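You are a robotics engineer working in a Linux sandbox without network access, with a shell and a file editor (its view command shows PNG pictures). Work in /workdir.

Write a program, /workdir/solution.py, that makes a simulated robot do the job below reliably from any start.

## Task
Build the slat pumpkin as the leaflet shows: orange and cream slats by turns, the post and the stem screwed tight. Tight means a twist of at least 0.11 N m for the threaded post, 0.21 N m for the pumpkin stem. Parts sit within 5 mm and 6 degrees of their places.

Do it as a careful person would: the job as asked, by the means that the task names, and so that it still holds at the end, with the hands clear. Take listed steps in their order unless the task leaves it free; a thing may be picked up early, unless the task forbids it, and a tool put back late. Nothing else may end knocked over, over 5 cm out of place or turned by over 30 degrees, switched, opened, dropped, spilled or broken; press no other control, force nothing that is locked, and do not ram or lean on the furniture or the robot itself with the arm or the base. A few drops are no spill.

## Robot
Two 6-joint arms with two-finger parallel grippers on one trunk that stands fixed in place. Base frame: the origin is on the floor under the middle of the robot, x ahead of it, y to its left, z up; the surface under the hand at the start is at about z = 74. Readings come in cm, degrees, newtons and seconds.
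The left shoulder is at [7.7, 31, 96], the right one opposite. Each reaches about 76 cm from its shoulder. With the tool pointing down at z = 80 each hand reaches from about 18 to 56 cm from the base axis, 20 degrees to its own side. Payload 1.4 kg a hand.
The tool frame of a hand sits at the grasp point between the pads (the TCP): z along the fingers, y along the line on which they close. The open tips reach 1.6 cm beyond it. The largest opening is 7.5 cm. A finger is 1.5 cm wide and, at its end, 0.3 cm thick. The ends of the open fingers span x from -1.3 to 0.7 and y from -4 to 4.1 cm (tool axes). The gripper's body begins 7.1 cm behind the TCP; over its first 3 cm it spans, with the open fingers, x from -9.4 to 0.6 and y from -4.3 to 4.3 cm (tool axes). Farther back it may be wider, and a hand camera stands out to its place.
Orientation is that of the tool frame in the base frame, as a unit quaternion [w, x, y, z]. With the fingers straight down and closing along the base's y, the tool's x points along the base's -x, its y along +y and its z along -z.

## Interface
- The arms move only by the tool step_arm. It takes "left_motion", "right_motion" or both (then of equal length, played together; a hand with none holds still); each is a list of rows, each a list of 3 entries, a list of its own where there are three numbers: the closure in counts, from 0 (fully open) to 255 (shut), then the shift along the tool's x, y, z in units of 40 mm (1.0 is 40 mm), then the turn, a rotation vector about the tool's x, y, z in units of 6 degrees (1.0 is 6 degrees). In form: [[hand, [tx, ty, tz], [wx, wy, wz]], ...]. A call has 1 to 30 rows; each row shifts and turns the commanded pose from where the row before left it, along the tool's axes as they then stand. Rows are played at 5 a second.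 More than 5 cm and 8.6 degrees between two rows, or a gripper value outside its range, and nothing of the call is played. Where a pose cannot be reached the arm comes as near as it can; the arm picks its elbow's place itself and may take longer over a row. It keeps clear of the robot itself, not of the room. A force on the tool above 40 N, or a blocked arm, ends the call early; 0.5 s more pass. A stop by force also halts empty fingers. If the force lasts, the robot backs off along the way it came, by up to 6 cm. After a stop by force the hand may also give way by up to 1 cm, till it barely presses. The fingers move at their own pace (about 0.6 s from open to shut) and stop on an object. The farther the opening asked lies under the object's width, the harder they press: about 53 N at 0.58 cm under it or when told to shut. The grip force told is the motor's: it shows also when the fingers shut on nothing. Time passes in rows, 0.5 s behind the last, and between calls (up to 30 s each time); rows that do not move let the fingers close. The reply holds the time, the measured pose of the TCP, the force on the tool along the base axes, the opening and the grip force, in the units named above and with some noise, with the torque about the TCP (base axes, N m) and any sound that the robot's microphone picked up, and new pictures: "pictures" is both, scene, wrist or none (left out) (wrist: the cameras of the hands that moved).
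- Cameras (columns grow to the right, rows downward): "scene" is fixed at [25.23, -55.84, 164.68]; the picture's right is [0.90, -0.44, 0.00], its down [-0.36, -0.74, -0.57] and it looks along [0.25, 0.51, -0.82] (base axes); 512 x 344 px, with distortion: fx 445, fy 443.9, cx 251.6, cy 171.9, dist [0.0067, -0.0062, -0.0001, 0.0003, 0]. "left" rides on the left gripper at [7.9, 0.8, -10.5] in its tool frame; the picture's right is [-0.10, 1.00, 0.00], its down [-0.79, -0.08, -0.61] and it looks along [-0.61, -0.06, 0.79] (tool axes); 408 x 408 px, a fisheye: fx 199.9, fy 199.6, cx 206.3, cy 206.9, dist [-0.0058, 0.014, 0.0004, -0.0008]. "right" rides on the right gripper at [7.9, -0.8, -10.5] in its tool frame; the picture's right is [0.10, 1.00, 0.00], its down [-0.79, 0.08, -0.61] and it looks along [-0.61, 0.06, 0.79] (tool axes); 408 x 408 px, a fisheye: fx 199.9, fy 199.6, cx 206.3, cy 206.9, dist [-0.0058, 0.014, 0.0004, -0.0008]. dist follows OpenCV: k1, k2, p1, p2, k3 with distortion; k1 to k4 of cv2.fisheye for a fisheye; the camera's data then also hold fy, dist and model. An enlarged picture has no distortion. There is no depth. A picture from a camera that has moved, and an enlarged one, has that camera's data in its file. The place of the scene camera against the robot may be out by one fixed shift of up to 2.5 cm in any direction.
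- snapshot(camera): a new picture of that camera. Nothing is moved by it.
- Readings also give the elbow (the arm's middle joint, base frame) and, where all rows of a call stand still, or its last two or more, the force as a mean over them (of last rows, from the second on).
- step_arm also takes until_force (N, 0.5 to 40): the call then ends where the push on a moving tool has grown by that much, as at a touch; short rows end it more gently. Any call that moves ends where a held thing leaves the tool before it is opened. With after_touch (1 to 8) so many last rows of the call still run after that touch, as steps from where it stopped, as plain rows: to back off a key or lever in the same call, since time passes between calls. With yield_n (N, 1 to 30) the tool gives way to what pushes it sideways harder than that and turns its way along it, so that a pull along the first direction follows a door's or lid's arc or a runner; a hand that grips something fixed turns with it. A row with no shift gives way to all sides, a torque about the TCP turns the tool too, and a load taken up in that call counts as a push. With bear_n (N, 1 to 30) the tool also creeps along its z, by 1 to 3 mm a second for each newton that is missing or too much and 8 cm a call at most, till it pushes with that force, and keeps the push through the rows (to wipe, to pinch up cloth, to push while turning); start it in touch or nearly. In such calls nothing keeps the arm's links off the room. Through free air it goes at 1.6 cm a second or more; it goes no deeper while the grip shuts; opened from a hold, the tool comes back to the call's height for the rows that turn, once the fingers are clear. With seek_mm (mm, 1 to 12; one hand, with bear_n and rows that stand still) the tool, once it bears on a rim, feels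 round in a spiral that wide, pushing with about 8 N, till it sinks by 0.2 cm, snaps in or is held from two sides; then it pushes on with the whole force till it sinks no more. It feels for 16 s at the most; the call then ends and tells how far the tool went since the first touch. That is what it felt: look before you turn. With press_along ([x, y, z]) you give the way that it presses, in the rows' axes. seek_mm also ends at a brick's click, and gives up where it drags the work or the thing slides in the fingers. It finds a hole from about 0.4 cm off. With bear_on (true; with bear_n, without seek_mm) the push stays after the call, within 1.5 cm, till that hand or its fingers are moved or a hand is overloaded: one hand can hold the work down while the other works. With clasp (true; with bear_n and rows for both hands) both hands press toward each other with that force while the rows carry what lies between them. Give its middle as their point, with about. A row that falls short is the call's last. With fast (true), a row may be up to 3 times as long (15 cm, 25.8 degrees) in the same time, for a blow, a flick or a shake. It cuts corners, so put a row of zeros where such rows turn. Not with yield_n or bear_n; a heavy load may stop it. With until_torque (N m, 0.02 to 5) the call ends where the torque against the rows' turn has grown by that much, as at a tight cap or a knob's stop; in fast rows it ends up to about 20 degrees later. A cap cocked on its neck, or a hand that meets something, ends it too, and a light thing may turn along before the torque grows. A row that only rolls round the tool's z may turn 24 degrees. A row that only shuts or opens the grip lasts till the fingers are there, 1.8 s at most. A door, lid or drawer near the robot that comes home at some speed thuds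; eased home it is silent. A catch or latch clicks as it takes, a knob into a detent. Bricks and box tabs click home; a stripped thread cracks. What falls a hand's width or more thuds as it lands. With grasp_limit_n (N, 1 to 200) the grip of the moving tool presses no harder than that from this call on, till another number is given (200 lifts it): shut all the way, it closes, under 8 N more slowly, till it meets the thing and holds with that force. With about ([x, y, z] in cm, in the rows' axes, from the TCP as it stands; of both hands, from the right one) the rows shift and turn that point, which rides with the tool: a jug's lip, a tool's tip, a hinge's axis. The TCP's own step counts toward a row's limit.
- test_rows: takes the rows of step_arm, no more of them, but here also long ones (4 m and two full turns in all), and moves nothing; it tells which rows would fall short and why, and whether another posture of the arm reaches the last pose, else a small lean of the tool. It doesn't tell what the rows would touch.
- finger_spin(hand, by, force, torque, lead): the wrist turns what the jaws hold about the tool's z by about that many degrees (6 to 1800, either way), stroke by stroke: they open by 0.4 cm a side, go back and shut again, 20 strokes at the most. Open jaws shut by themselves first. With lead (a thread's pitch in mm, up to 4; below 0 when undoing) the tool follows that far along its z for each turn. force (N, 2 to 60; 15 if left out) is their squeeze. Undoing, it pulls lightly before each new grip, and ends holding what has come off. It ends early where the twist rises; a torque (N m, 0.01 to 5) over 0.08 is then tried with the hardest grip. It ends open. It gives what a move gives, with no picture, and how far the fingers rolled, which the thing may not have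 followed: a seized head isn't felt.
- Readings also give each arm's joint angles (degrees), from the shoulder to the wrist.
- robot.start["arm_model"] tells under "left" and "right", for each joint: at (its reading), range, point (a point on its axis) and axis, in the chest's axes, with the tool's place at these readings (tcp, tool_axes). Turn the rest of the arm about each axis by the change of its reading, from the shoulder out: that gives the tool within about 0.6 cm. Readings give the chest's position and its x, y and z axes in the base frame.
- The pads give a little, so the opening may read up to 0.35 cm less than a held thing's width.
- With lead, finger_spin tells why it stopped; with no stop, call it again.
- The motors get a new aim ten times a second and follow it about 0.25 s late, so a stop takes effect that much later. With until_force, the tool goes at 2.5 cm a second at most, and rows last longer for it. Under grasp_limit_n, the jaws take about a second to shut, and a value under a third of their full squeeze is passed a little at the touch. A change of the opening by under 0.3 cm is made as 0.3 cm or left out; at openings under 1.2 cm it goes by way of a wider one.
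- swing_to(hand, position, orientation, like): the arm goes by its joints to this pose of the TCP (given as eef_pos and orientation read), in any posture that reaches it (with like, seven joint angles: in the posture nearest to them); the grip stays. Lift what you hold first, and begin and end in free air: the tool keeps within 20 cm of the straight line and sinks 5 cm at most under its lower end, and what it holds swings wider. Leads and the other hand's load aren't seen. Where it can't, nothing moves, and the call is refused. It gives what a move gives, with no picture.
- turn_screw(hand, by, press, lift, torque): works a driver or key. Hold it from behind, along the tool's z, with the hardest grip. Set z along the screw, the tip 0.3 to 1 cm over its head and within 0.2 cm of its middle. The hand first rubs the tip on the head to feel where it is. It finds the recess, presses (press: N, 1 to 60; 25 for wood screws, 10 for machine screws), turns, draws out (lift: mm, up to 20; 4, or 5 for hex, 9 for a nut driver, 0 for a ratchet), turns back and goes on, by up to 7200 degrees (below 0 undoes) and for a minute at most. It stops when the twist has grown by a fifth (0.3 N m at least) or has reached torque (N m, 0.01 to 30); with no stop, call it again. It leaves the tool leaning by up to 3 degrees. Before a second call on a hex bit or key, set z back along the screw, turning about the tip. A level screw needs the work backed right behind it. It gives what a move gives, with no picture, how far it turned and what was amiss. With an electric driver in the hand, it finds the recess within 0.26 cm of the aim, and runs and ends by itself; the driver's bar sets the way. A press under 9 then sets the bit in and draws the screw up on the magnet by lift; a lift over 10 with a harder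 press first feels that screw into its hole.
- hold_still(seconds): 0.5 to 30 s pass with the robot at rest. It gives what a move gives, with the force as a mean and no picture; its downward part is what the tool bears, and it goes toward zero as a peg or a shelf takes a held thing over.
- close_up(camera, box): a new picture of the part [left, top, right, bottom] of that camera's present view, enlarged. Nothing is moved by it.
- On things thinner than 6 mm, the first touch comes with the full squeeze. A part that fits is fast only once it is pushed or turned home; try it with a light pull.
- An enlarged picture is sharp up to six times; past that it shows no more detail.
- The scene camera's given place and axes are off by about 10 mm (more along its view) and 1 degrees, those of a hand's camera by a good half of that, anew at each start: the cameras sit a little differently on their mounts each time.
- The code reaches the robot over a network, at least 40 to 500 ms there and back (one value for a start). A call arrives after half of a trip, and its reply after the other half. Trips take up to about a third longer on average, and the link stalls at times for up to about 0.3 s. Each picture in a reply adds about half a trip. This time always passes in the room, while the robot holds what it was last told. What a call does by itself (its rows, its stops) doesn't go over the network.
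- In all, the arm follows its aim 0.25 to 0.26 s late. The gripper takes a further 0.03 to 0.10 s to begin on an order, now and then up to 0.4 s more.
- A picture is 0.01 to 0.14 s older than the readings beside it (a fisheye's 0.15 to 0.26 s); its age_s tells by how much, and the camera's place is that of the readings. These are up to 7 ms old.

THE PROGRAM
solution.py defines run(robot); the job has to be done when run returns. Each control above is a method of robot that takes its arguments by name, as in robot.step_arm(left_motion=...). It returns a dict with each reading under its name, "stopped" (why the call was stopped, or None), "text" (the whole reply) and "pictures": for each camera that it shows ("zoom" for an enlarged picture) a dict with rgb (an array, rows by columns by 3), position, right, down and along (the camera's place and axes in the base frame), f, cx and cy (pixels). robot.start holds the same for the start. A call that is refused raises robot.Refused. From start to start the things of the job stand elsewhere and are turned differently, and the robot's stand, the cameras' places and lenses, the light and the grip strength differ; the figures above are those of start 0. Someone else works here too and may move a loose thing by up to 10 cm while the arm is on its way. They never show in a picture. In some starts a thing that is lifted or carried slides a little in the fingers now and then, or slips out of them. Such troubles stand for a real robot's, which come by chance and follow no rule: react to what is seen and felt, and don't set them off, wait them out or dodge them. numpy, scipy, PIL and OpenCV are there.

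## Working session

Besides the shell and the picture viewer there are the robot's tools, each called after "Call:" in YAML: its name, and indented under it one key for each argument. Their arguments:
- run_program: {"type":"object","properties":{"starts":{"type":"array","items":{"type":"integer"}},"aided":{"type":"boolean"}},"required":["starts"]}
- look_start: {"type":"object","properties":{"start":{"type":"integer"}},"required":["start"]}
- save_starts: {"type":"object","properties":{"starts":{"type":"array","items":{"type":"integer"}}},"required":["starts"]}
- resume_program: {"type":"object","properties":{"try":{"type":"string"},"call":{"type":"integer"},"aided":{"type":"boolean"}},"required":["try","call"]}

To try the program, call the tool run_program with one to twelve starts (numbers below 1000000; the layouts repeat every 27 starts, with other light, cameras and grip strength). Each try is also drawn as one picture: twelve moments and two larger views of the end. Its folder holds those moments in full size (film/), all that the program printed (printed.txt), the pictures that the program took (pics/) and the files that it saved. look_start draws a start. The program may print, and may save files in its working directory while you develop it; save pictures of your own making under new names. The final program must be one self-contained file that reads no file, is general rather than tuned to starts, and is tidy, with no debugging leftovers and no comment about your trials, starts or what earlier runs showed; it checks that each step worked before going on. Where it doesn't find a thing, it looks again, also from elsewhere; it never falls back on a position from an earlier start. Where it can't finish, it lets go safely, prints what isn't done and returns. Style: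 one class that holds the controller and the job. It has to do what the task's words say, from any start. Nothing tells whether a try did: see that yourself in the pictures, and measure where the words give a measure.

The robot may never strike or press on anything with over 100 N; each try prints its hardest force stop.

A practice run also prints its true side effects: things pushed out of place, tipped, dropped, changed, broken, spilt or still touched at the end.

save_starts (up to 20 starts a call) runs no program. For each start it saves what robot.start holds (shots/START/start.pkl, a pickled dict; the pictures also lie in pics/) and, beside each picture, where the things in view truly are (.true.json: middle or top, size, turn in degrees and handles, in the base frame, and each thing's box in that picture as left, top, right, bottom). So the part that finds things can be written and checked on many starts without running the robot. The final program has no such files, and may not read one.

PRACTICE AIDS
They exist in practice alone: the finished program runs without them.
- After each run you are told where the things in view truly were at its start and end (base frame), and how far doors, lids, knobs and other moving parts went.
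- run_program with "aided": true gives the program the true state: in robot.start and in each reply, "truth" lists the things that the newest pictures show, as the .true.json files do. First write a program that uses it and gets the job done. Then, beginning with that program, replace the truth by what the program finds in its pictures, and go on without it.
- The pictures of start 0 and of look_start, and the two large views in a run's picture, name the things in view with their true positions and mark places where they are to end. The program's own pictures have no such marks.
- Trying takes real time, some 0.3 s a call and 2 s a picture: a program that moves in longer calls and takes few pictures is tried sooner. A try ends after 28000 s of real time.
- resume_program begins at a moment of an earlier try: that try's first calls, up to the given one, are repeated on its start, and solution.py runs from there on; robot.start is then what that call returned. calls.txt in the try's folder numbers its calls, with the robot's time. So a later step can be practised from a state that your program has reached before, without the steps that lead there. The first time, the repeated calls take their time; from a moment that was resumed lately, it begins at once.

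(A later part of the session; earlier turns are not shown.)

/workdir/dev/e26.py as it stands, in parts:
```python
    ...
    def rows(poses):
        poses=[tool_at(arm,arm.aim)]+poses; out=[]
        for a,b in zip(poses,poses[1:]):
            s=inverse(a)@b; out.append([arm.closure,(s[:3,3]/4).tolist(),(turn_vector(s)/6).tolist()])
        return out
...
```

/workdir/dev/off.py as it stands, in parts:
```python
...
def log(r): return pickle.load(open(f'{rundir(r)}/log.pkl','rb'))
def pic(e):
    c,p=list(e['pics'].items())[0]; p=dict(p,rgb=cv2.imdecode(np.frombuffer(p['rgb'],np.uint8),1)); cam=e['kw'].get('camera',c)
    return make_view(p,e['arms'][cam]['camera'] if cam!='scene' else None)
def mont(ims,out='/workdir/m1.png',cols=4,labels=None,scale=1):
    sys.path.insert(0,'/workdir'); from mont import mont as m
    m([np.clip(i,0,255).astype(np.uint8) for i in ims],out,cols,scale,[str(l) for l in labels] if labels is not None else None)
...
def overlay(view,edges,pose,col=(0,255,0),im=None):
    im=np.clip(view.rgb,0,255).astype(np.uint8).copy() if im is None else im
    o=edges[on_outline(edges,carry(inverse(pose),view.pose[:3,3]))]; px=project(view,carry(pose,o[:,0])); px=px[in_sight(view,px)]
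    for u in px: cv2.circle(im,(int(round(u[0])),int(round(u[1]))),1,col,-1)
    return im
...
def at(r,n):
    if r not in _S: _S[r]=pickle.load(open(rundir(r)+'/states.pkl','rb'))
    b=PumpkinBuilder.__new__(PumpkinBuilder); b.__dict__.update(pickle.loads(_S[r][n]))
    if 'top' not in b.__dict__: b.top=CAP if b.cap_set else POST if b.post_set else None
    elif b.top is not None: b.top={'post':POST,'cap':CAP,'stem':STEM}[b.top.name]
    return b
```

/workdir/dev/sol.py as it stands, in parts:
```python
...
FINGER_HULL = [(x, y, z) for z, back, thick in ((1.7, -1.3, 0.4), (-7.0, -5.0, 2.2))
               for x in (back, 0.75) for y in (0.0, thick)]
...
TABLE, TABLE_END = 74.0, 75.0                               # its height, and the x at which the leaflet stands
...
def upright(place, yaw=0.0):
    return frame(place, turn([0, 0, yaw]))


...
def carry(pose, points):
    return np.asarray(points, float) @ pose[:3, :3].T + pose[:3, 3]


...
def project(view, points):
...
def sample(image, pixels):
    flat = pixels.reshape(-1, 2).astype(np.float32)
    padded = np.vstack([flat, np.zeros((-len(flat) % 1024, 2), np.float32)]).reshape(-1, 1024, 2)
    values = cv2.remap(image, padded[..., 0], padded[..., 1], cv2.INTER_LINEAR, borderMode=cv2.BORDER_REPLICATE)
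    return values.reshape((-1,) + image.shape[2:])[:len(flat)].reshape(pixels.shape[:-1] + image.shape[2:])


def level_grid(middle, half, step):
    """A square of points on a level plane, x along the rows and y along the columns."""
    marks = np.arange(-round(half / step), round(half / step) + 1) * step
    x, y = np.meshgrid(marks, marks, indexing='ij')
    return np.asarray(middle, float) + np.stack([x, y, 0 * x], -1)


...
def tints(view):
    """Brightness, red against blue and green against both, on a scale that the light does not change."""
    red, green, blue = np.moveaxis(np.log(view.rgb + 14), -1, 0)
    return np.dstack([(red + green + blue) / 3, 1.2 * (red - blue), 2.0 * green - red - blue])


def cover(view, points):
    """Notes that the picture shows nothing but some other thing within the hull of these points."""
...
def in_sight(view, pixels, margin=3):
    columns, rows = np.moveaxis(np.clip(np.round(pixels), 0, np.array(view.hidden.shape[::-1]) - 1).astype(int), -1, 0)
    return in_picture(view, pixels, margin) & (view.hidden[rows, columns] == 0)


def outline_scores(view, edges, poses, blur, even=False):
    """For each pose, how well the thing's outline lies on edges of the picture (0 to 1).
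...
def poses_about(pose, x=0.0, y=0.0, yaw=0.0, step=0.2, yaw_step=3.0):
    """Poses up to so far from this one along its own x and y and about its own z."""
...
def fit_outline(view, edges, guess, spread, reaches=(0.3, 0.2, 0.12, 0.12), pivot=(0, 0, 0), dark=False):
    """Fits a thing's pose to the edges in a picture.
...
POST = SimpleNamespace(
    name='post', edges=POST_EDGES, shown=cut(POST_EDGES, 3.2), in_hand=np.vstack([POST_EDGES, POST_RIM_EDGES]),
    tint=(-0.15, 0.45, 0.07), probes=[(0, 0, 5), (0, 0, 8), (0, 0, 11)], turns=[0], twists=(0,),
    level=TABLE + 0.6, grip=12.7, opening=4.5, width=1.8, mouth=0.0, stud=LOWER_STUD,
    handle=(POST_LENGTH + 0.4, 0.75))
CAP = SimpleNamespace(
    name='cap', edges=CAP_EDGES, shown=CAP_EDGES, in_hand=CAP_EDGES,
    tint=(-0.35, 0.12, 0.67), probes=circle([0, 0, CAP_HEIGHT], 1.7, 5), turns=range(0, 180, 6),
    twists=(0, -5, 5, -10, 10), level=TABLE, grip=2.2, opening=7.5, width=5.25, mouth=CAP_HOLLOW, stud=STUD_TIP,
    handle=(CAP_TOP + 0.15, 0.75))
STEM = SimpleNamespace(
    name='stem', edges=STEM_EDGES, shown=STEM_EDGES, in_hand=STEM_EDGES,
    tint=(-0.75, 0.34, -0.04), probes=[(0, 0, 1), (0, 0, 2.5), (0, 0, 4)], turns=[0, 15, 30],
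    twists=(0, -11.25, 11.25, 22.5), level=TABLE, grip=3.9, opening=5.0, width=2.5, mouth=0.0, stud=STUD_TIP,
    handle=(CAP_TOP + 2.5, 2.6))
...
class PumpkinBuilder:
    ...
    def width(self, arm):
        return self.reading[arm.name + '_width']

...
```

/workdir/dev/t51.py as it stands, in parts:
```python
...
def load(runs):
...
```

```bash
cd /workdir/dev && cat z_dev.py off.py t63.py t40.py mk.sh e23.py o.sh
```

```text
import sys, pickle, os, traceback, time
np.set_printoptions(precision=2, suppress=True, linewidth=170)
def fix_top(b):
    if 'top' not in b.__dict__: b.top=CAP if b.cap_set else POST if b.post_set else None
    elif b.top is not None: b.top={'post':POST,'cap':CAP,'stem':STEM}[b.top.name]
class Dev(PumpkinBuilder):
    def __init__(self, robot, state=None):
        self.log=[]; self.truth={}; self.out=open('out.txt','w',buffering=1); self.ncall=0
        if state:
            if isinstance(state,tuple): self.__dict__.update(pickle.loads(pickle.load(open(f'/workdir/runs/{state[0]}/states.pkl','rb'))[state[1]]))
            else: self.__dict__.update(pickle.load(open(state,'rb')))
            self.robot=robot
            if 'left_eef_pos' in robot.start: self.reading=robot.start
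        else: super().__init__(robot)
        for k,v in dict(watch=None,next_slot=None).items(): self.__dict__.setdefault(k,v)
        self.filled=set(self.filled); fix_top(self)
        for a in (self.left,self.right): a.lens.rgb=np.zeros((408,408,0)); a.__dict__.setdefault('load',None); a.__dict__.setdefault('held',None)
        self.states={}
        self.note_truth(robot.start)
    def say(self,*a): print('[%d %.0f]'%(self.ncall,self.reading['time']),*a,file=self.out)
    def note_truth(self,r):
        if r.get('truth'):
            self.things=r['truth']
            for t in r['truth']: self.truth[t['name']]=t
    def call(self, control, **kw):
        r=super().call(control,**kw); self.ncall+=1; self.note_truth(r)
        e={k:v for k,v in r.items() if k!='pictures'}
        pics={c:dict(p,rgb=cv2.imencode('.png',p['rgb'])[1].tobytes()) for c,p in (r.get('pictures') or {}).items()}
        self.log.append(dict(n=self.ncall,control=control,kw=kw,reply=e,pics=pics,disc=self.disc,
            arms={a.name:dict(motors=a.motors.copy(),aim=a.aim.copy(),way=a.way.copy(),hand=self.hand(a),camera=self.camera(a),mount=a.mount) for a in (self.left,self.right)}))
        for l in r['text'].split('\n'):
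            k=l.split(':')[0]
            if not (k=='time' or k.startswith(('left_','right_','chest')) or 'joints allow' in l or 'cx and cy of its own' in l or l.startswith('truth') or not l.strip()): self.say('   >',l[:300])
        if control!='step_arm': self.keep()
        return r
    def play(self,*a,**k):
        r=super().play(*a,**k); self.keep()
        if self.watch:
            arm=a[0]; seat,held,pt,ref=self.watch; S=inverse(seat)@self.hand(arm)@held; tip=carry(held,pt)
            A=np.array([self.push_lead(arm,tip,seat[:3,k]) for k in range(3)]).T
            F=np.linalg.lstsq(A/FRICTION[:,None],(arm.aim-arm.motors)/FRICTION,rcond=None)[0]
            self.say('   .',carry(S,pt)-ref,turn_vector(S).round(1),'F',F.round(1))
        return r
    def insert_slat(self,arm,seat,side):
        self.watch=(seat,arm.held,TAB_CORNER,[4.85,0,0]); r=super().insert_slat(arm,seat,side); self.watch=None
        self.say('INSERT',side,r); return r
    def sight_held_slat(self,arm,earlier):
        held=arm.held; super().sight_held_slat(arm,earlier); h=arm.held; D=inverse(held)@h; P=self.carried(arm); C=np.array([5.22,0,5.75]); tr=''
        ts=[t for t in getattr(self,'things',[]) if 'slat' in t['name']]
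        if ts: t=min(ts,key=lambda t:length(np.array(t['centre'])-carry(P,C))); tr=('T',carry(inverse(P),t['centre'])-C,t['tilt'],round(np.degrees(np.arccos(P[2,2]))))
        self.say('held',h is not held,'tab',carry(D,TAB_CORNER)-TAB_CORNER,turn_vector(D)[1].round(1),*tr); self.log[-1]['fit2']=(HELD_SLAT_EDGES,P); self.log[-1]['held0']=held; self.keep()
    def sight_slots(self,view,*a):
        p=super().sight_slots(view,*a); self.log[-1]['fit']=('slots',p); self.log[-1]['hidden']=np.packbits(view.hidden)
        self.say('disc',None if p is None else (p[:3,3],turn_vector(p))); return p
    def sight_top(self,view,*a):
        p=super().sight_top(view,*a); self.log[-1]['fit']=(moved_edges(CAP_SEAT,CAP_EDGES) if self.top is not POST else np.vstack([in_slots(SHOULDER_EDGES,self.filled),STUD_EDGES]),p); self.log[-1]['hidden']=np.packbits(view.hidden)
        self.say('top',None if p is None else (carry(p,[0,0,STUD_TIP]),turn_vector(p))); return p
    def sight_part(self,arm,part,pose,doubt):
        p=super().sight_part(arm,part,pose,doubt); self.log[-1]['fit']=(part.shown,p); self.say('part',part.name,None if p is None else (p[:3,3],turn_vector(p))); return p
    def twist(self,arm,place,press):
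        t=super().twist(arm,place,press); self.say('twist',press,np.array(t),self.disc[:2,3],'z',self.hand(arm)[2,3].round(2),self.width(arm)); return t
    def set_on_stud(self,arm,part,yaw):
        self.pk=True; super().set_on_stud(arm,part,yaw); self.pk=None; self.say('ONSTUD',part.name)
    def peck(self,arm,pose,rise,sink):
        super().peck(arm,pose,rise,sink)
        if getattr(self,'pk',None): self.say('peck',self.carried(arm)[:3,3],'aimed',(pose@arm.held)[:3,3])
    def sight_mating(self,arm,part):
        held=arm.held
        try: seat=super().sight_mating(arm,part)
        finally:
            P=self.carried(arm); D=inverse(held)@arm.held; self.say('held',part.name,arm.held is not held,D[:3,3],turn_vector(D)); self.log[-1]['fit2']=(part.in_hand,P); self.log[-1]['held0']=held
        tr=''
        t=[v for k,v in self.truth.items() if part.name in k]; q=self.truth.get('slotted disc')
        if t and q: tr=('T',np.array(t[0]['centre'][:2])-q['centre'][:2],t[0]['tilt'],t[0]['foot_top_z'][0])
        self.say('mate miss',P[:3,3]-seat,'mid',(carry(P,[0,0,part.edges[:,0,2].max()/2])-seat)[:2],'lean',np.degrees(P[:2,2]),*tr); return seat
    def grip_part(self,part,pose,arm,yaw,pitch):
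        h=super().grip_part(part,pose,arm,yaw,pitch); self.say('GRIP',part.name,arm.name,round(yaw),pitch,self.width(arm),h and carry(arm.held,[0,0,part.grip])); return h
    def drag_disc(self,arm):
        r=super().drag_disc(arm); self.say('DRAG',r,self.disc[:3,3]); return r
    def pull_cap(self,pose):
        self.say('PULL',pose[:3,3]); super().pull_cap(pose)
    def find_work(self):
        self.say('FINDWORK',self.disc[:3,3]); super().find_work(); self.say('FOUND',self.disc[:3,3])
    def move_work(self,arm):
        self.say('MOVE',arm.name,self.disc[:2,3],round(heading(self.disc[:3,0])),'by',round(self.turn_needed())); super().move_work(arm); self.say('MOVED',self.disc[:2,3],round(heading(self.disc[:3,0])))
    def sight_disc(self,arm,doubt):
        p=super().sight_disc(arm,doubt); self.log[-1]['fit']=('slots',p); self.say('sd',arm.name,None if p is None else p[:3,3]); return p
    def pick_slat(self,slat):
        h=super().pick_slat(slat); self.say('PICKED',slat.arm.name,slat.colour,round(slat.redness,2),slat.pose[:3,3],self.width(slat.arm),h and carry(slat.arm.held,SLAT_GRIP)); return h
    def set_slat(self,arm,slot):
        self.say('SLOT',slot,arm.name,round(heading(self.slot_pose(slot)[:3,0]))); self.keep(); super().set_slat(arm,slot)
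    def light(self):
        d={k:v for k,v in self.__dict__.items() if k not in('robot','log','out','states')}
        if self.top is not None: d['top']=SimpleNamespace(name=self.top.name)
        d['reading']={k:v for k,v in self.reading.items() if k!='pictures'}
        return pickle.dumps(d)
    def keep(self): self.states[self.ncall]=self.light()
    def show(self,arm,tag=''):
        H=self.hand(arm); r=self.reading; n=arm.name
        self.say(tag,n,'p',H[:3,3],'q-aim',arm.motors-arm.aim,'F',r[n+'_force'],'M',r[n+'_moment'],'w',r[n+'_width'],r[n+'_finger_force'])
    def tell(self,*names,cam='scene'):
        self.call('snapshot',camera=cam)
        for t in self.things:
            if any(n in t['name'] for n in names): self.say('   T',t['name'],t['centre'],t['yaw'],t['tilt'],t['foot_top_z'],{k:v for k,v in t.items() if k not in('name','centre','yaw','tilt','foot_top_z','size','box')})
    def checkpoint(self,tag):
        self.keep(); open(f'state_{tag}.pkl','wb').write(self.light()); self.say('CHECKPOINT',tag,'call',self.ncall)
    def finish(self): pickle.dump(self.log,open('log.pkl','wb')); pickle.dump(self.states,open('states.pkl','wb'))
def devrun(robot,f,state=None):
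    d=Dev(robot,state)
    try: f(d)
    except Exception: d.say(traceback.format_exc()); print('EXC',traceback.format_exc()[-300:])
    finally: d.finish()
import sys,glob,pickle
from sol import *
from PIL import Image
np.set_printoptions(precision=2, suppress=True, linewidth=170)
def rundir(r): return (glob.glob(f'/workdir/runs/{r}') or glob.glob(f'/workdir/runs/{r}*'))[0]
def state(r,tag):
    b=PumpkinBuilder.__new__(PumpkinBuilder); b.__dict__.update(pickle.load(open(f'{rundir(r)}/state_{tag}.pkl','rb'))); return b
def log(r): return pickle.load(open(f'{rundir(r)}/log.pkl','rb'))
def pic(e):
    c,p=list(e['pics'].items())[0]; p=dict(p,rgb=cv2.imdecode(np.frombuffer(p['rgb'],np.uint8),1)); cam=e['kw'].get('camera',c)
    return make_view(p,e['arms'][cam]['camera'] if cam!='scene' else None)
def mont(ims,out='/workdir/m1.png',cols=4,labels=None,scale=1):
    sys.path.insert(0,'/workdir'); from mont import mont as m
    m([np.clip(i,0,255).astype(np.uint8) for i in ims],out,cols,scale,[str(l) for l in labels] if labels is not None else None)
def sheet(r,ns=None,out='/workdir/m1.png',cols=4,scale=1):
    L=[e for e in log(r) if e['pics'] and (ns is None or e['n'] in ns)]
    mont([pic(e).rgb for e in L],out,cols,[e['n'] for e in L],scale)
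def draw(im,view,pts,col=(0,255,0),k=1):
    for u in project(view,pts): cv2.circle(im,(int(round((u[0]+.5)*k-.5)),int(round((u[1]+.5)*k-.5))),0 if k==1 else 1,col,-1)
    return im
def overlay(view,edges,pose,col=(0,255,0),im=None):
    im=np.clip(view.rgb,0,255).astype(np.uint8).copy() if im is None else im
    o=edges[on_outline(edges,carry(inverse(pose),view.pose[:3,3]))]; px=project(view,carry(pose,o[:,0])); px=px[in_sight(view,px)]
    for u in px: cv2.circle(im,(int(round(u[0])),int(round(u[1]))),1,col,-1)
    return im
def fits(r,ns=None,cols=5,scale=0.7,gain=1.0,out='/workdir/m1.png'):
    ims=[];lab=[]
    for e in log(r):
        if not e['pics'] or e['control']!='close_up' or (ns is not None and e['n'] not in ns): continue
        v=pic(e); im=np.clip(v.rgb*gain,0,255).astype(np.uint8)
        if 'hidden' in e:
            v.hidden=np.unpackbits(e['hidden'])[:v.hidden.size].reshape(v.hidden.shape)
            cv2.drawContours(im,cv2.findContours(v.hidden,cv2.RETR_LIST,cv2.CHAIN_APPROX_NONE)[0],-1,(0,120,255),1)
        if 'fit' in e and e['fit'][1] is not None:
            k,p=e['fit']; E={'slat':SLAT_EDGES,'slots':np.vstack([slot_edges(range(10)),DISC_EDGES])}[k] if isinstance(k,str) else k
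            overlay(v,E,p,im=im)
        if 'fit2' in e: v.hidden[:]=0; overlay(v,*e['fit2'],col=(0,255,255),im=im)
        ims.append(im); lab.append(e['n'])
    mont(ims,out,cols,lab,scale)
_S={}
def at(r,n):
    if r not in _S: _S[r]=pickle.load(open(rundir(r)+'/states.pkl','rb'))
    b=PumpkinBuilder.__new__(PumpkinBuilder); b.__dict__.update(pickle.loads(_S[r][n]))
    if 'top' not in b.__dict__: b.top=CAP if b.cap_set else POST if b.post_set else None
    elif b.top is not None: b.top={'post':POST,'cap':CAP,'stem':STEM}[b.top.name]
    return b
from off import *
import sys
ims=[];lab=[]
for a in sys.argv[1:]:
    r,ns=a.split(':'); L={e['n']:e for e in log(r)}
    for n in map(int,ns.split(',')):
        e=L[n]; v=pic(e); im=np.clip(v.rgb*1.15,0,255).astype(np.uint8)
        if 'fit' in e and e['fit'][1] is not None:
            k,p=e['fit']; overlay(v,np.vstack([slot_edges(range(10)),DISC_EDGES]) if isinstance(k,str) else k,p,im=im)
        if 'fit2' in e:
            E,P=e['fit2']; hand=e['arms'][e['kw']['camera']]['hand']
            if 'held0' in e: overlay(v,E,hand@e['held0'],(255,0,0),im)
            overlay(v,E,P,(0,255,255),im)
        ims.append(im); lab.append(f'{r[4:]} {n}')
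mont(ims,cols=3,labels=lab)
from off import *
import sys
r=sys.argv[1]; a,b=int(sys.argv[2]),int(sys.argv[3]); n=sys.argv[4]; names=sys.argv[5:] or ['post','disc']
for e in log(r):
    if a<=e['n']<=b and 'time' in e['reply']:
        R=e['reply']; H=e['arms'][n]['hand']
        t=' '.join(f"{x['name'][-4:]} {x['centre']} y{x['yaw']} t{x['tilt']} {x['foot_top_z'][0]}" for x in R.get('truth') or [] if any(k in x['name'] for k in names))
        print(e['n'],len(e['kw'].get(n+'_motion',[])),H[:3,3],'yaw',round(heading(H[:3,2]-H[:3,0])),'p',round(np.degrees(np.arccos(-H[2,2]))),'w',R[n+'_width'],'F',R[n+'_force'],'Mz',R[n+'_moment'][2],R['stopped'] or '',t)
#!/bin/bash
cd /workdir/dev; cat [a-y]_*.py z_dev.py "$@" > ../solution.py; cat [a-y]_*.py > sol.py; python3 -m py_compile ../solution.py
def job(d,first=0):
    for name,step in d.steps()[first:]:
        d.say('STEP',name); d.keep(); step()
        if d.robot.start.get('truth'): d.tell('disc','post')
    d.let_go(d.busy); print('done')
def run(robot): devrun(robot,job)
#!/bin/bash
cat /workdir/runs/$1*/out.txt | grep -v 'taken\|True$' | sed 's/\] \[/][/g; s/  */ /g; s/\[ /[/g; s/ \]/]/g; s/array//g; s/np.float64//g' | cut -c1-${2:-200}
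```

```bash
cd /workdir/dev && ./o.sh 037_start37 | sed -n 1,60p; python3 t63.py 037_start37:69,70,73 2>&1 | tail -3
```

```text
[0 0] STEP the disc
[15 27] sd left [42.03 2.78 76.57]
[18 30] sd left [43.01 3.53 76.42]
[27 47] DRAG True [29.68 0.09 76.4]
[31 53] sd left [30.24 0.16 76.52]
[33 57] sd left [29.95 0.08 76.39]
[35 60] sd left [30.41 0.07 76.67]
[37 63] sd left [30.76 -0.23 76.64]
[39 68] sd left [30.02 -0.12 76.72]
[41 72] sd left [29.82 -0.46 76.63]
[43 74] sd left [30.07 -0.82 76.7]
[48 86] sd right [29.42 -0.85 76.14]
[50 90] sd right [29.91 -0.12 76.47]
[52 93] sd right [29.94 -0.07 76.67]
[54 97] sd right [30.09 0. 76.67]
[56 102] sd right [29.98 0.03 76.7]
[58 105] sd right [29.91 -0.05 76.64]
[60 108] sd right [29.98 0.04 76.71]
[61 108] T slotted disc [30.0, -0.1, 75.8] 175.0 0 [74.0, 77.6] {}
[61 108] T threaded post [62.5, 20.0, 82.2] -90.0 0 [74.6, 89.9] {}
[61 108] STEP the post
[70 123] part post (([62.29, 20.53, 74.46]), ([0.37, -0.1 , 1.07]))
[73 128] part post None
[73 128] GRIP post left -10 30 7.49 False
[77 131] part post (([62.33, 20.56, 74.44]), ([0.35, -0.09, -0.02]))
[80 135] part post None
[80 135] GRIP post left -10 30 7.49 False
[84 139] part post (([62.34, 20.55, 74.45]), ([0.34, -0.11, 0.48]))
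[87 143] part post None
[87 143] GRIP post left -10 30 7.49 False
[91 148] part post (([62.31, 20.58, 74.44]), ([0.39, -0.11, 0.32]))
[94 152] part post None
[94 152] GRIP post left -10 30 7.49 False
[98 156] part post (([62.29, 20.61, 74.43]), ([0.39, -0.09, 1.06]))
[101 160] part post None
[101 160] GRIP post left -10 30 7.49 False
[105 164] part post (([62.27, 20.63, 74.46]), ([0.4 , -0.11, -0.16]))
[108 169] part post None
[108 169] GRIP post left -10 30 7.49 False
[112 173] part post (([62.28, 20.6 , 74.44]), ([0.39, -0.08, 0.34]))
[115 178] part post None
[115 178] GRIP post left -10 30 7.49 False
[121 183] part post (([62.29, 20.53, 74.42]), ([0.3 , -0.09, -1.42]))
[124 187] part post None
[124 187] GRIP post left -10 30 7.49 False
[128 191] part post (([62.31, 20.57, 74.42]), ([0.3 , -0.05, -1.7]))
[131 195] part post None
[131 195] GRIP post left -10 30 7.49 False
[131 195] Traceback (most recent call last):
 File "solution.py", line 1735, in devrun
 try: f(d)
 ~^^^
 File "solution.py", line 1740, in job
 d.say('STEP',name); d.keep(); step()
 ~~~~^^
 File "solution.py", line 1371, in fit_post
 arm = self.fetch(POST, [(62, y + 3), (62, y - 10), (66, y + 14)])
 File "solution.py", line 1267, in fetch
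 raise RuntimeError(f'the {part.name} could not be picked up')
RuntimeError: the post could not be picked up
```

View /workdir/m1.png

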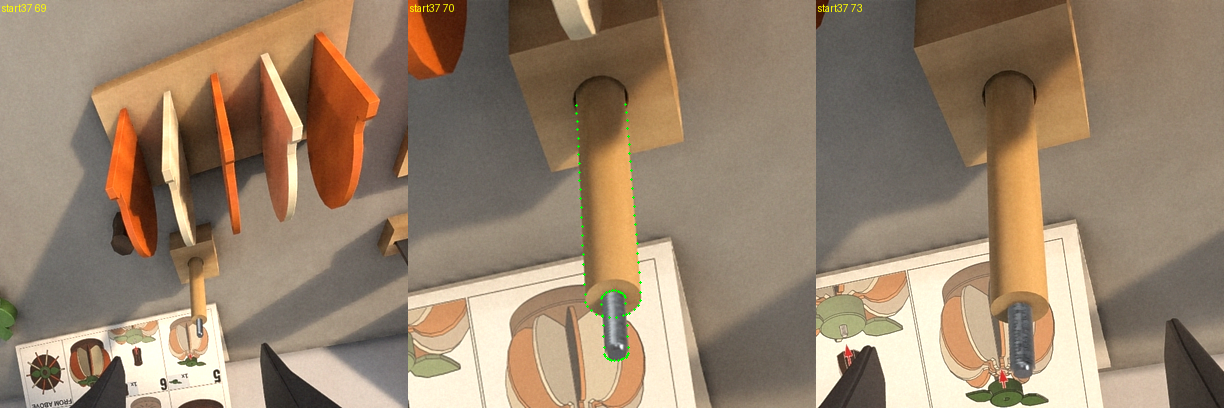

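```bash
cd /workdir/dev && cat > t70.py <<'E'
from off import *
import sys
r='037_start37'; L={e['n']:e for e in log(r)}
for n,prev in ((73,70),(80,77),(70,70)):
    e=L[n]; view=pic(e); b=at(r,n); arm=b.left
    hand, half = b.hand(arm), b.width(arm)/2
    for side in (1,-1): cover(view, carry(hand, [[x, side * (half + y), z] for x, y, z in FINGER_HULL]))
    part=POST; middle=L[prev]['fit'][1][:3,3]; half=2.0
    places = level_grid([middle[0], middle[1], part.level], half, 0.3).reshape(-1, 3)
    image = cv2.GaussianBlur(tints(view), (0, 0), 1.0)
    around = project(view, level_grid([middle[0], middle[1], TABLE], half + 8, 0.5).reshape(-1, 3))
    around = sample(image, around[in_sight(view, around)])
    table = np.median(around[around[:, 1] <= np.median(around[:, 1])], axis=0)
    pixels = project(view, places[:, None] + part.probes)
    d=(sample(image, pixels) - table - part.tint)
    likeness = np.exp(-0.5 * ((d / [0.4, 0.2, 0.2]) ** 2).sum(-1))
    likeness = (likeness * in_sight(view, pixels)).mean(1)
    print(n,len(around),table,likeness.max(),d[likeness.argmax()])
    likely = np.argsort(-likeness); likely = likely[likeness[likely] > 0.3]
    poses = np.array([upright(place, 0) for place in places[likely]])
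    s=outline_scores(view, part.shown, poses, 0.13)
    scores = s * likeness[likely] ** 0.3
    print(s.max(),poses[scores.argmax()][:3,3])
    pose, share, _ = fit_outline(view, part.shown, poses[scores.argmax()], [0.5, 0.5, 0.2, 0.4, 0.4, 6])
    print(pose[:3,3],share,outline_scores(view, part.shown, [pose], 0.13))
E
python3 t70.py
```

```text
73 849 [4.67 0.14 0.02] 0.939959147114318 [[-0.03  0.05 -0.01]
 [ 0.03  0.02 -0.01]
 [ 0.01  0.1   0.03]]
0.2959930451732685 [62.59 18.73 74.6 ]
[62.44 18.81 74.64] 0.4222222222222222 [0.3]
80 863 [4.68 0.13 0.02] 0.9467807845755516 [[-0.04  0.08 -0.  ]
 [-0.    0.03  0.02]
 [-0.05  0.07  0.  ]]
0.4351151639751975 [64.43 19.96 74.6 ]
[63.72 20.31 74.81] 0.3614457831325301 [0.53]
70 826 [4.83 0.22 0.03] 0.8966538325607222 [[-0.21  0.05  0.03]
 [-0.16  0.03  0.02]
 [ 0.01 -0.06  0.02]]
0.7410029719005613 [61.99 20.53 74.6 ]
[62.28 20.53 74.46] 0.7692307692307693 [0.8]
```

```bash
cd /workdir/dev && ./o.sh 037_start45 | sed -n 1,40p; python3 t40.py 037_start45 19 45 left disc
```

```text
[0 0] STEP the disc
[15 27] sd left [45.35 4.16 75.87]
[18 30] sd left [45.68 3.45 76.47]
[26 42] DRAG False [45.71 3.5 76.4]
[33 58] sd left [45.27 3.68 76.41]
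[36 62] sd left [45.3 3.74 76.44]
[42 72] > stopped in row 3 (left hand): the held thing left the tool; the commanded pose is now the measured one
[45 75] DRAG True [44.09 3.86 76.4]
[49 82] sd left [44.15 4.31 76.33]
[51 86] sd left [44.04 4.43 76.37]
[53 89] sd left [44.13 4.34 76.47]
[53 89] Traceback (most recent call last):
 File "solution.py", line 1735, in devrun
 try: f(d)
 ~^^^
 File "solution.py", line 1740, in job
 d.say('STEP',name); d.keep(); step()
 ~~~~^^
 File "solution.py", line 1016, in place_disc
 if self.drag_disc(arm) and self.sight_disc_all_round(arm) and self.sight_disc_all_round(other):
 ~~~~~~~~~~~~~~~~~~~~~~~~~^^^^^
 File "solution.py", line 1001, in sight_disc_all_round
 self.swing(arm, self.within_reach(arm, pose), rest=2, pace=3.5)
 ~~~~~~~~~~~~~~~~~^^^^^^^^^^^
 File "solution.py", line 661, in within_reach
 raise RuntimeError(f'the {arm.name} arm does not reach {np.round(pose[:3, 3], 1)}')
RuntimeError: the left arm does not reach [46.6 6.6 93.]

19 8 [45.93  3.12 83.48] yaw -34 p 16 w 3.23 F [-7.7, 6.0, -0.2] Mz -0.01  disc [45.8, 3.8, 75.8] y55.0 t0 74.0
20 5 [46.07  3.25 80.49] yaw -34 p 16 w 3.23 F [0.0, 0.4, 1.1] Mz -0.02  disc [45.8, 3.8, 75.8] y55.0 t0 74.0
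21 6 [46.13  3.07 78.48] yaw -34 p 16 w 3.23 F [-0.1, -0.3, 1.6] Mz -0.05  disc [45.8, 3.8, 75.8] y55.0 t0 74.0
22 1 [46.29  3.03 78.38] yaw -34 p 17 w 0.0 F [0.2, 0.1, 1.4] Mz -0.04  disc [45.4, 4.0, 75.8] y55.0 t0 74.0
23 2 [46.29  3.04 78.37] yaw -34 p 17 w 0.0 F [0.0, 0.0, 1.3] Mz -0.01  disc [45.4, 4.0, 75.8] y55.0 t0 74.0
24 1 [46.2   3.11 78.27] yaw -34 p 16 w 3.2 F [0.2, -0.7, 1.2] Mz -0.07  disc [45.4, 4.0, 75.8] y55.0 t0 74.0
25 2 [46.19  3.11 78.26] yaw -34 p 16 w 3.2 F [0.6, -1.1, 1.2] Mz -0.07  disc [45.4, 4.0, 75.8] y55.0 t0 74.0
26 4 [46.35  3.33 82.01] yaw -33 p 16 w 3.2 F [2.9, -2.3, -2.3] Mz 0.05  disc [45.4, 4.0, 75.8] y55.0 t0 74.0
27 8 [44.7   4.46 99.07] yaw -34 p 16 w 7.46 F [-8.9, 6.4, -5.7] Mz -0.03  disc [45.4, 4.0, 75.8] y55.0 t0 74.0
28 14 [26.11 37.97 99.06] yaw 0 p 15 w 7.46 F [1.9, 0.7, 1.6] Mz 0.03  disc [45.4, 4.0, 75.8] y55.0 t0 74.0
29 0 [26.1  37.97 99.05] yaw 0 p 15 w 7.46 F [3.5, 0.5, 1.9] Mz 0.05  disc [45.4, 4.0, 75.8] y55.0 t0 74.0
31 0 [26.07 37.97 99.03] yaw 0 p 15 w 7.46 F [2.7, 0.4, 1.3] Mz 0.04  disc [45.4, 4.0, 75.8] y55.0 t0 74.0
32 10 [34.91 11.43 98.78] yaw -32 p 25 w 7.46 F [-2.3, 1.8, -1.3] Mz -0.06  disc [45.4, 4.0, 75.8] y55.0 t0 74.0
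34 2 [39.19  7.25 98.99] yaw -34 p 30 w 7.46 F [-5.0, 3.7, -3.1] Mz -0.03  disc [45.4, 4.0, 75.8] y55.0 t0 74.0
35 6 [39.03  7.03 89.99] yaw -33 p 30 w 7.46 F [-0.2, -0.2, 1.8] Mz -0.01  disc [45.4, 4.0, 75.8] y55.0 t0 74.0
37 8 [45.49  3.39 83.46] yaw -34 p 16 w 3.18 F [-8.7, 6.5, 0.0] Mz 0.03  disc [45.4, 4.0, 75.8] y55.0 t0 74.0
38 5 [45.77  3.56 80.47] yaw -33 p 16 w 3.18 F [0.0, 0.0, 0.8] Mz 0.01  disc [45.4, 4.0, 75.8] y55.0 t0 74.0
39 6 [45.59  3.35 78.33] yaw -34 p 16 w 3.18 F [0.1, -0.9, 1.8] Mz -0.02  disc [45.4, 4.0, 75.8] y55.0 t0 74.0
40 1 [45.67  3.39 78.18] yaw -34 p 16 w 0.62 F [-1.6, 0.8, 2.7] Mz -0.03  disc [45.4, 4.0, 75.8] y55.0 t0 74.0
41 2 [45.67  3.39 78.19] yaw -34 p 16 w 0.62 F [-0.8, 0.2, 2.3] Mz -0.03  disc [45.4, 4.0, 75.8] y55.0 t0 74.0
42 21 [44.45  3.51 78.15] yaw -34 p 17 w 0.0 F [-0.4, 1.0, -0.6] Mz 0.0 stopped in row 3 (left hand): the held thing left the tool; the commanded pose is now the measured one disc [44.1, 4.5, 75.8] y55.0 t0 74.0
43 1 [44.45  3.46 78.17] yaw -34 p 17 w 3.2 F [-0.1, 0.3, 0.2] Mz 0.01  disc [44.1, 4.6, 75.8] y55.0 t0 74.0
44 2 [44.45  3.46 78.17] yaw -34 p 17 w 3.2 F [-0.1, 0.7, 0.0] Mz -0.01  disc [44.1, 4.6, 75.8] y55.0 t0 74.0
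45 4 [44.25  3.35 81.98] yaw -34 p 17 w 3.2 F [-3.9, 1.9, -1.9] Mz 0.0  disc [44.1, 4.6, 75.8] y55.0 t0 74.0
```

```bash
cd /workdir/dev && cat > t71.py <<'E'
from off import *
r='037_start37'; L={e['n']:e for e in log(r)}
ims=[]
for n,prev in ((73,70),(80,77)):
    e=L[n]; view=pic(e); P=L[prev]['fit'][1]
    ims.append(overlay(view,POST.shown,P))
    print(view.pose[:3,3],pic(L[prev]).pose[:3,3], e['arms']['left']['hand'][:3,3],L[prev]['arms']['left']['hand'][:3,3])
    poses=poses_about(upright(P[:3,3]),4,4,step=0.1); s=outline_scores(view,POST.shown,poses,0.13); print(s.max(),poses[s.argmax()][:3,3])
    ims.append(overlay(view,POST.shown,poses[s.argmax()]))
for n in range(66,82):
    e=L[n]; print(n,e['control'],e['arms']['left']['hand'][:3,3],e['reply'].get('time'),[(p.get('age_s')) for p in e['pics'].values()], [ (t['centre']) for t in e['reply'].get('truth') or [] if 'post' in t['name']])
mont(ims,cols=4)
E
python3 t71.py
```

```text
[47.14 23.83 97.93] [ 37.36  24.86 109.69] [59.08 21.04 92.07] [ 48.88  22.19 102.98]
0.7155130676044327 [62.39 20.43 74.46]
[47.42 23.66 98.26] [ 37.61  24.77 109.97] [59.41 20.9  92.48] [ 49.09  22.09 103.21]
0.7547604793351884 [62.43 20.46 74.44]
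66 step_arm [ 39.37  23.2  100.87] 120.2 [] [[62.5, 20.0, 82.2]]
67 close_up [ 39.37  23.2  100.87] None [0.2] [[62.5, 20.0, 82.2]]
68 step_arm [ 48.88  22.19 102.98] 123.2 [] [[62.5, 20.0, 82.2]]
69 close_up [ 48.88  22.19 102.98] None [0.196] [[62.5, 20.0, 82.2]]
70 close_up [ 48.88  22.19 102.98] None [0.182] [[62.5, 20.0, 82.2]]
71 step_arm [58.35 20.8  99.19] 125.6 [] [[62.5, 20.0, 82.2]]
72 step_arm [59.08 21.04 92.07] 127.5 [] [[62.5, 20.0, 82.2]]
73 close_up [59.08 21.04 92.07] None [0.205] [[62.5, 20.0, 82.2]]
74 step_arm [58.34 21.3  99.54] 129.3 [] [[62.5, 20.0, 82.2]]
75 step_arm [ 49.09  22.09 103.21] 131.2 [] [[62.5, 20.0, 82.2]]
76 close_up [ 49.09  22.09 103.21] None [0.2] [[62.5, 20.0, 82.2]]
77 close_up [ 49.09  22.09 103.21] None [0.203] [[62.5, 20.0, 82.2]]
78 step_arm [58.75 20.88 99.37] 133.6 [] [[62.5, 20.0, 82.2]]
79 step_arm [59.41 20.9  92.48] 135.4 [] [[62.5, 20.0, 82.2]]
80 close_up [59.41 20.9  92.48] None [0.202] [[62.5, 20.0, 82.2]]
81 step_arm [58.61 21.18 99.91] 137.2 [] [[62.5, 20.0, 82.2]]
```

View /workdir/m1.png

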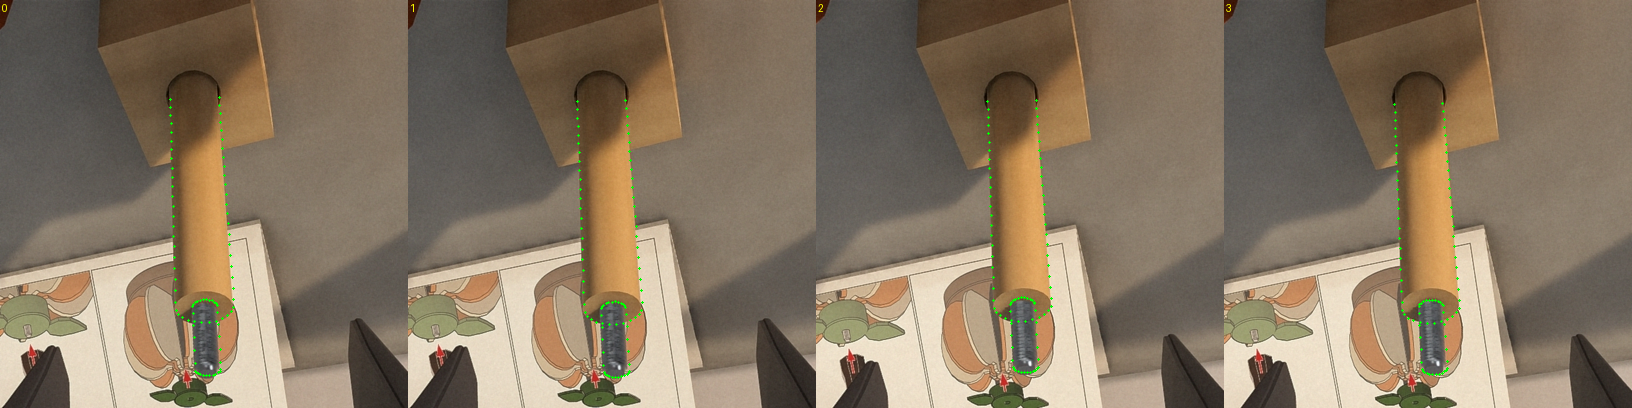

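```bash
cd /workdir/dev && ls /workdir/runs | tr '\n' ' ' | cut -c1-3000; cat > t72.py <<'E'
from off import *
import os
data=[]
for d in sorted(glob.glob('/workdir/runs/0[23]*_start*')):
    r=os.path.basename(d)
    if not os.path.exists(d+'/log.pkl'): continue
    L=log(r); truth={}; last={}
    for i,e in enumerate(L):
        for t in e['reply'].get('truth') or []: truth[t['name']]=t
        if 'fit' in e and not isinstance(e['fit'][0],str):
            for part in (POST,CAP,STEM):
                if e['fit'][0].shape==part.shown.shape and np.allclose(e['fit'][0],part.shown,atol=0.01):
                    p=e['fit'][1] if e['fit'][1] is not None else last.get(part.name)
                    if p is None: print('nopose',r,e['n'],part.name); continue
                    last[part.name]=p
                    w=[x['reply'] for x in L[:i] if 'left_width' in x['reply']]
                    cam=e['kw']['camera']; width=w[-1][cam+'_width'] if w else 7.5
                    data.append(dict(r=r,n=e['n'],part=part.name,pose=p,ok=e['fit'][1] is not None,kind='near',e={k:e[k] for k in('pics','kw','arms')},width=width))
                    if L[i-1]['control']=='close_up': data.append(dict(r=r,n=e['n']-1,part=part.name,pose=p,ok=True,kind='far',e={k:L[i-1][k] for k in('pics','kw','arms')},width=width))
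pickle.dump(data,open('loc.pkl','wb')); print(len(data))
E
python3 t72.py
```

```text
003_start15 003_start18 004_start26 005_start24 005_start6 006_start24 006_start6 007_start26 008_start1 008_start2 008_start26 008_start3 008_start4 009_start3 010_start3 011_start3 012_start3 013_start3 014_start3 015_start3 016_start3 016_start7 017_start3 018_start3 019_start3 020_start3 021_start3 022_start3 023_start3 024_start3 025_start3 026_start3 027_start3 028_start0 028_start1 028_start13 028_start21 029_start0 029_start1 029_start13 029_start21 030_start2 030_start5 030_start8 031_start1 031_start12 031_start16 031_start19 031_start3 031_start6 032_start16 033_start12 033_start16 033_start17 033_start26 033_start3 033_start6 034_start3 035_start16 035_start26 035_start3 035_start4 035_start7 035_start9 036_start9 037_start27 037_start37 037_start38 037_start40 037_start41 037_start42 037_start45 037_start47 
303
```

```bash
cd /workdir/dev && cat > t73.py <<'E'
from off import *
data=pickle.load(open('loc.pkl','rb'))
P={'post':POST,'cap':CAP,'stem':STEM}
def getview(d):
    view=pic(d['e']); hand=d['e']['arms'][d['e']['kw']['camera']]['hand']; half=d['width']/2
    for side in (1,-1): cover(view, carry(hand, [[x, side * (half + y), z] for x, y, z in FINGER_HULL]))
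    cover(view, carry(hand, [[x, y, -6.5] for x in (-9, 1) for y in (-5, 5)]))
    return view
if __name__=='__main__':
  for name in P:
    part=P[name]; rows=[]
    for d in data:
        if d['part']!=name: continue
        view=getview(d); middle=d['pose'][:3,3]; half=2 if d['kind']=='near' else 14
        image = cv2.GaussianBlur(tints(view), (0, 0), 1.0)
        around = project(view, level_grid([middle[0], middle[1], TABLE], half + 8, 0.5).reshape(-1, 3))
        around = sample(image, around[in_sight(view, around)])
        table = np.median(around[around[:, 1] <= np.median(around[:, 1])], axis=0)
        pixels = project(view, middle + part.probes)
        t=sample(image, pixels) - table
        like=(np.exp(-0.5 * (((t-part.tint) / [0.4, 0.2, 0.2]) ** 2).sum(-1))*in_sight(view,pixels)).mean()
        rows.append((like,d['r'],d['n'],d['kind'],np.median(t,0),table,outline_scores(view,part.shown,[d['pose']],0.13)[0]))
    rows.sort(key=lambda r:r[0]); print(name,len(rows))
    for r in rows[:16]: print(' %.2f'%r[0],*r[1:6],'%.2f'%r[6])
    T=np.array([r[4] for r in rows]); print(np.percentile(T,[0,5,50,95,100],axis=0)); print('score',np.percentile([r[6] for r in rows],[0,5,25,50,100]))
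E
python3 t73.py
```

```text
post 138
 0.19 037_start37 94 near [0.3  0.8  0.19] [4.65 0.13 0.02] 0.75
 0.20 037_start37 87 near [0.3  0.79 0.16] [4.61 0.13 0.02] 0.71
 0.20 037_start37 73 near [0.3  0.81 0.18] [4.67 0.14 0.02] 0.69
 0.20 037_start37 115 near [0.28 0.81 0.17] [4.61 0.13 0.02] 0.75
 0.21 037_start37 101 near [0.3  0.8  0.18] [4.69 0.13 0.02] 0.71
 0.22 037_start37 124 near [0.31 0.8  0.18] [4.68 0.13 0.02] 0.69
 0.24 037_start37 131 near [0.3  0.79 0.17] [4.74 0.13 0.02] 0.72
 0.24 037_start37 80 near [0.3  0.8  0.18] [4.68 0.13 0.02] 0.74
 0.26 037_start37 111 far [0.27 0.73 0.18] [4.67 0.16 0.02] 0.67
 0.26 037_start37 108 near [0.3  0.8  0.18] [4.72 0.14 0.02] 0.39
 0.26 037_start37 120 far [0.3  0.72 0.17] [4.67 0.16 0.02] 0.64
 0.27 037_start37 97 far [0.28 0.75 0.17] [4.7  0.16 0.02] 0.66
 0.27 037_start37 127 far [0.28 0.72 0.16] [4.75 0.16 0.02] 0.65
 0.28 037_start37 90 far [0.31 0.74 0.17] [4.65 0.16 0.02] 0.67
 0.28 037_start37 69 far [0.28 0.74 0.18] [4.73 0.16 0.02] 0.68
 0.29 037_start37 104 far [0.31 0.73 0.16] [4.73 0.16 0.02] 0.67
[[-0.45  0.53  0.09]
 [-0.4   0.57  0.1 ]
 [-0.22  0.64  0.12]
 [ 0.3   0.79  0.18]
 [ 0.31  0.81  0.19]]
score [0.39 0.5  0.6  0.71 0.81]
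cap 96
 0.69 035_start9 628 near [-0.3   0.05  0.5 ] [5.03 0.   0.06] 0.76
 0.78 037_start40 708 near [-0.62  0.11  0.63] [4.82 0.15 0.  ] 0.73
 0.80 035_start16 635 near [-0.61  0.1   0.66] [4.82 0.09 0.  ] 0.74
 0.81 037_start47 665 near [-0.6   0.14  0.66] [4.64 0.09 0.03] 0.67
 0.81 030_start8 670 near [-0.4   0.22  0.74] [4.92 0.09 0.04] 0.88
 0.82 030_start8 667 near [-0.27  0.21  0.75] [5.09 0.08 0.04] 0.85
 0.83 033_start12 647 near [-0.62  0.13  0.68] [ 4.79 -0.02  0.02] 0.70
 0.83 030_start8 680 near [-0.28  0.21  0.75] [5.09 0.08 0.04] 0.85
 0.84 030_start8 683 near [-0.4   0.22  0.73] [4.95 0.09 0.04] 0.88
 0.85 030_start8 666 far [-0.26  0.2   0.74] [5.02 0.09 0.04] 0.81
 0.85 030_start8 679 far [-0.26  0.2   0.75] [4.95 0.09 0.04] 0.81
 0.85 037_start38 632 near [-0.4   0.09  0.58] [5.   0.   0.02] 0.73
 0.85 033_start6 711 near [-0.54  0.15  0.71] [4.99 0.06 0.  ] 0.70
 0.86 035_start4 692 near [-0.53  0.14  0.69] [4.9  0.07 0.05] 0.71
 0.87 031_start12 715 near [-0.56  0.13  0.69] [ 4.79 -0.02  0.02] 0.69
 0.88 030_start8 693 near [-0.26  0.19  0.73] [5.01 0.08 0.04] 0.85
[[-0.62  0.05  0.5 ]
 [-0.56  0.11  0.65]
 [-0.38  0.14  0.7 ]
 [-0.28  0.2   0.75]
 [-0.26  0.22  0.76]]
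score [0.64 0.67 0.72 0.77 0.89]
stem 69
 0.06 037_start38 663 near [-0.06 -0.01 -0.  ] [ 4.79  0.05 -0.  ] 0.07
 0.55 031_start1 625 near [-0.62  0.13 -0.06] [4.8  0.09 0.02] 0.92
 0.65 036_start9 675 near [-0.38  0.28 -0.04] [4.88 0.02 0.05] 0.89
 0.66 033_start17 740 near [-0.43  0.21 -0.05] [ 4.79  0.05 -0.  ] 0.96
 0.69 035_start9 659 near [-0.37  0.29 -0.03] [4.92 0.02 0.05] 0.91
 0.73 031_start1 622 near [-0.75  0.15 -0.06] [5.02 0.09 0.02] 0.93
 0.74 035_start9 655 far [-0.42  0.29 -0.04] [5.08 0.02 0.05] 0.74
 0.75 036_start9 672 near [-0.41  0.29 -0.06] [5.01 0.02 0.05] 0.84
 0.76 030_start5 626 near [-0.6   0.19 -0.04] [4.92 0.04 0.01] 0.99
 0.76 035_start4 723 near [-0.95  0.24 -0.06] [4.78 0.11 0.07] 0.83
 0.76 036_start9 671 far [-0.45  0.28 -0.04] [4.97 0.02 0.05] 0.72
 0.76 035_start4 727 near [-0.98  0.23 -0.03] [5.03 0.11 0.07] 0.97
 0.76 035_start9 656 near [-0.41  0.3  -0.02] [5.08 0.02 0.05] 0.85
 0.77 030_start8 722 near [-0.49  0.41 -0.03] [5.02 0.13 0.01] 0.98
 0.78 035_start16 662 near [-0.82  0.23 -0.05] [4.65 0.09 0.02] 0.99
 0.78 035_start4 726 far [-1.    0.27 -0.04] [5.09 0.11 0.07] 0.93
[[-1.01 -0.01 -0.09]
 [-0.98  0.19 -0.06]
 [-0.82  0.31 -0.04]
 [-0.41  0.38 -0.03]
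 [-0.06  0.41 -0.  ]]
score [0.07 0.75 0.92 0.97 0.99]
```

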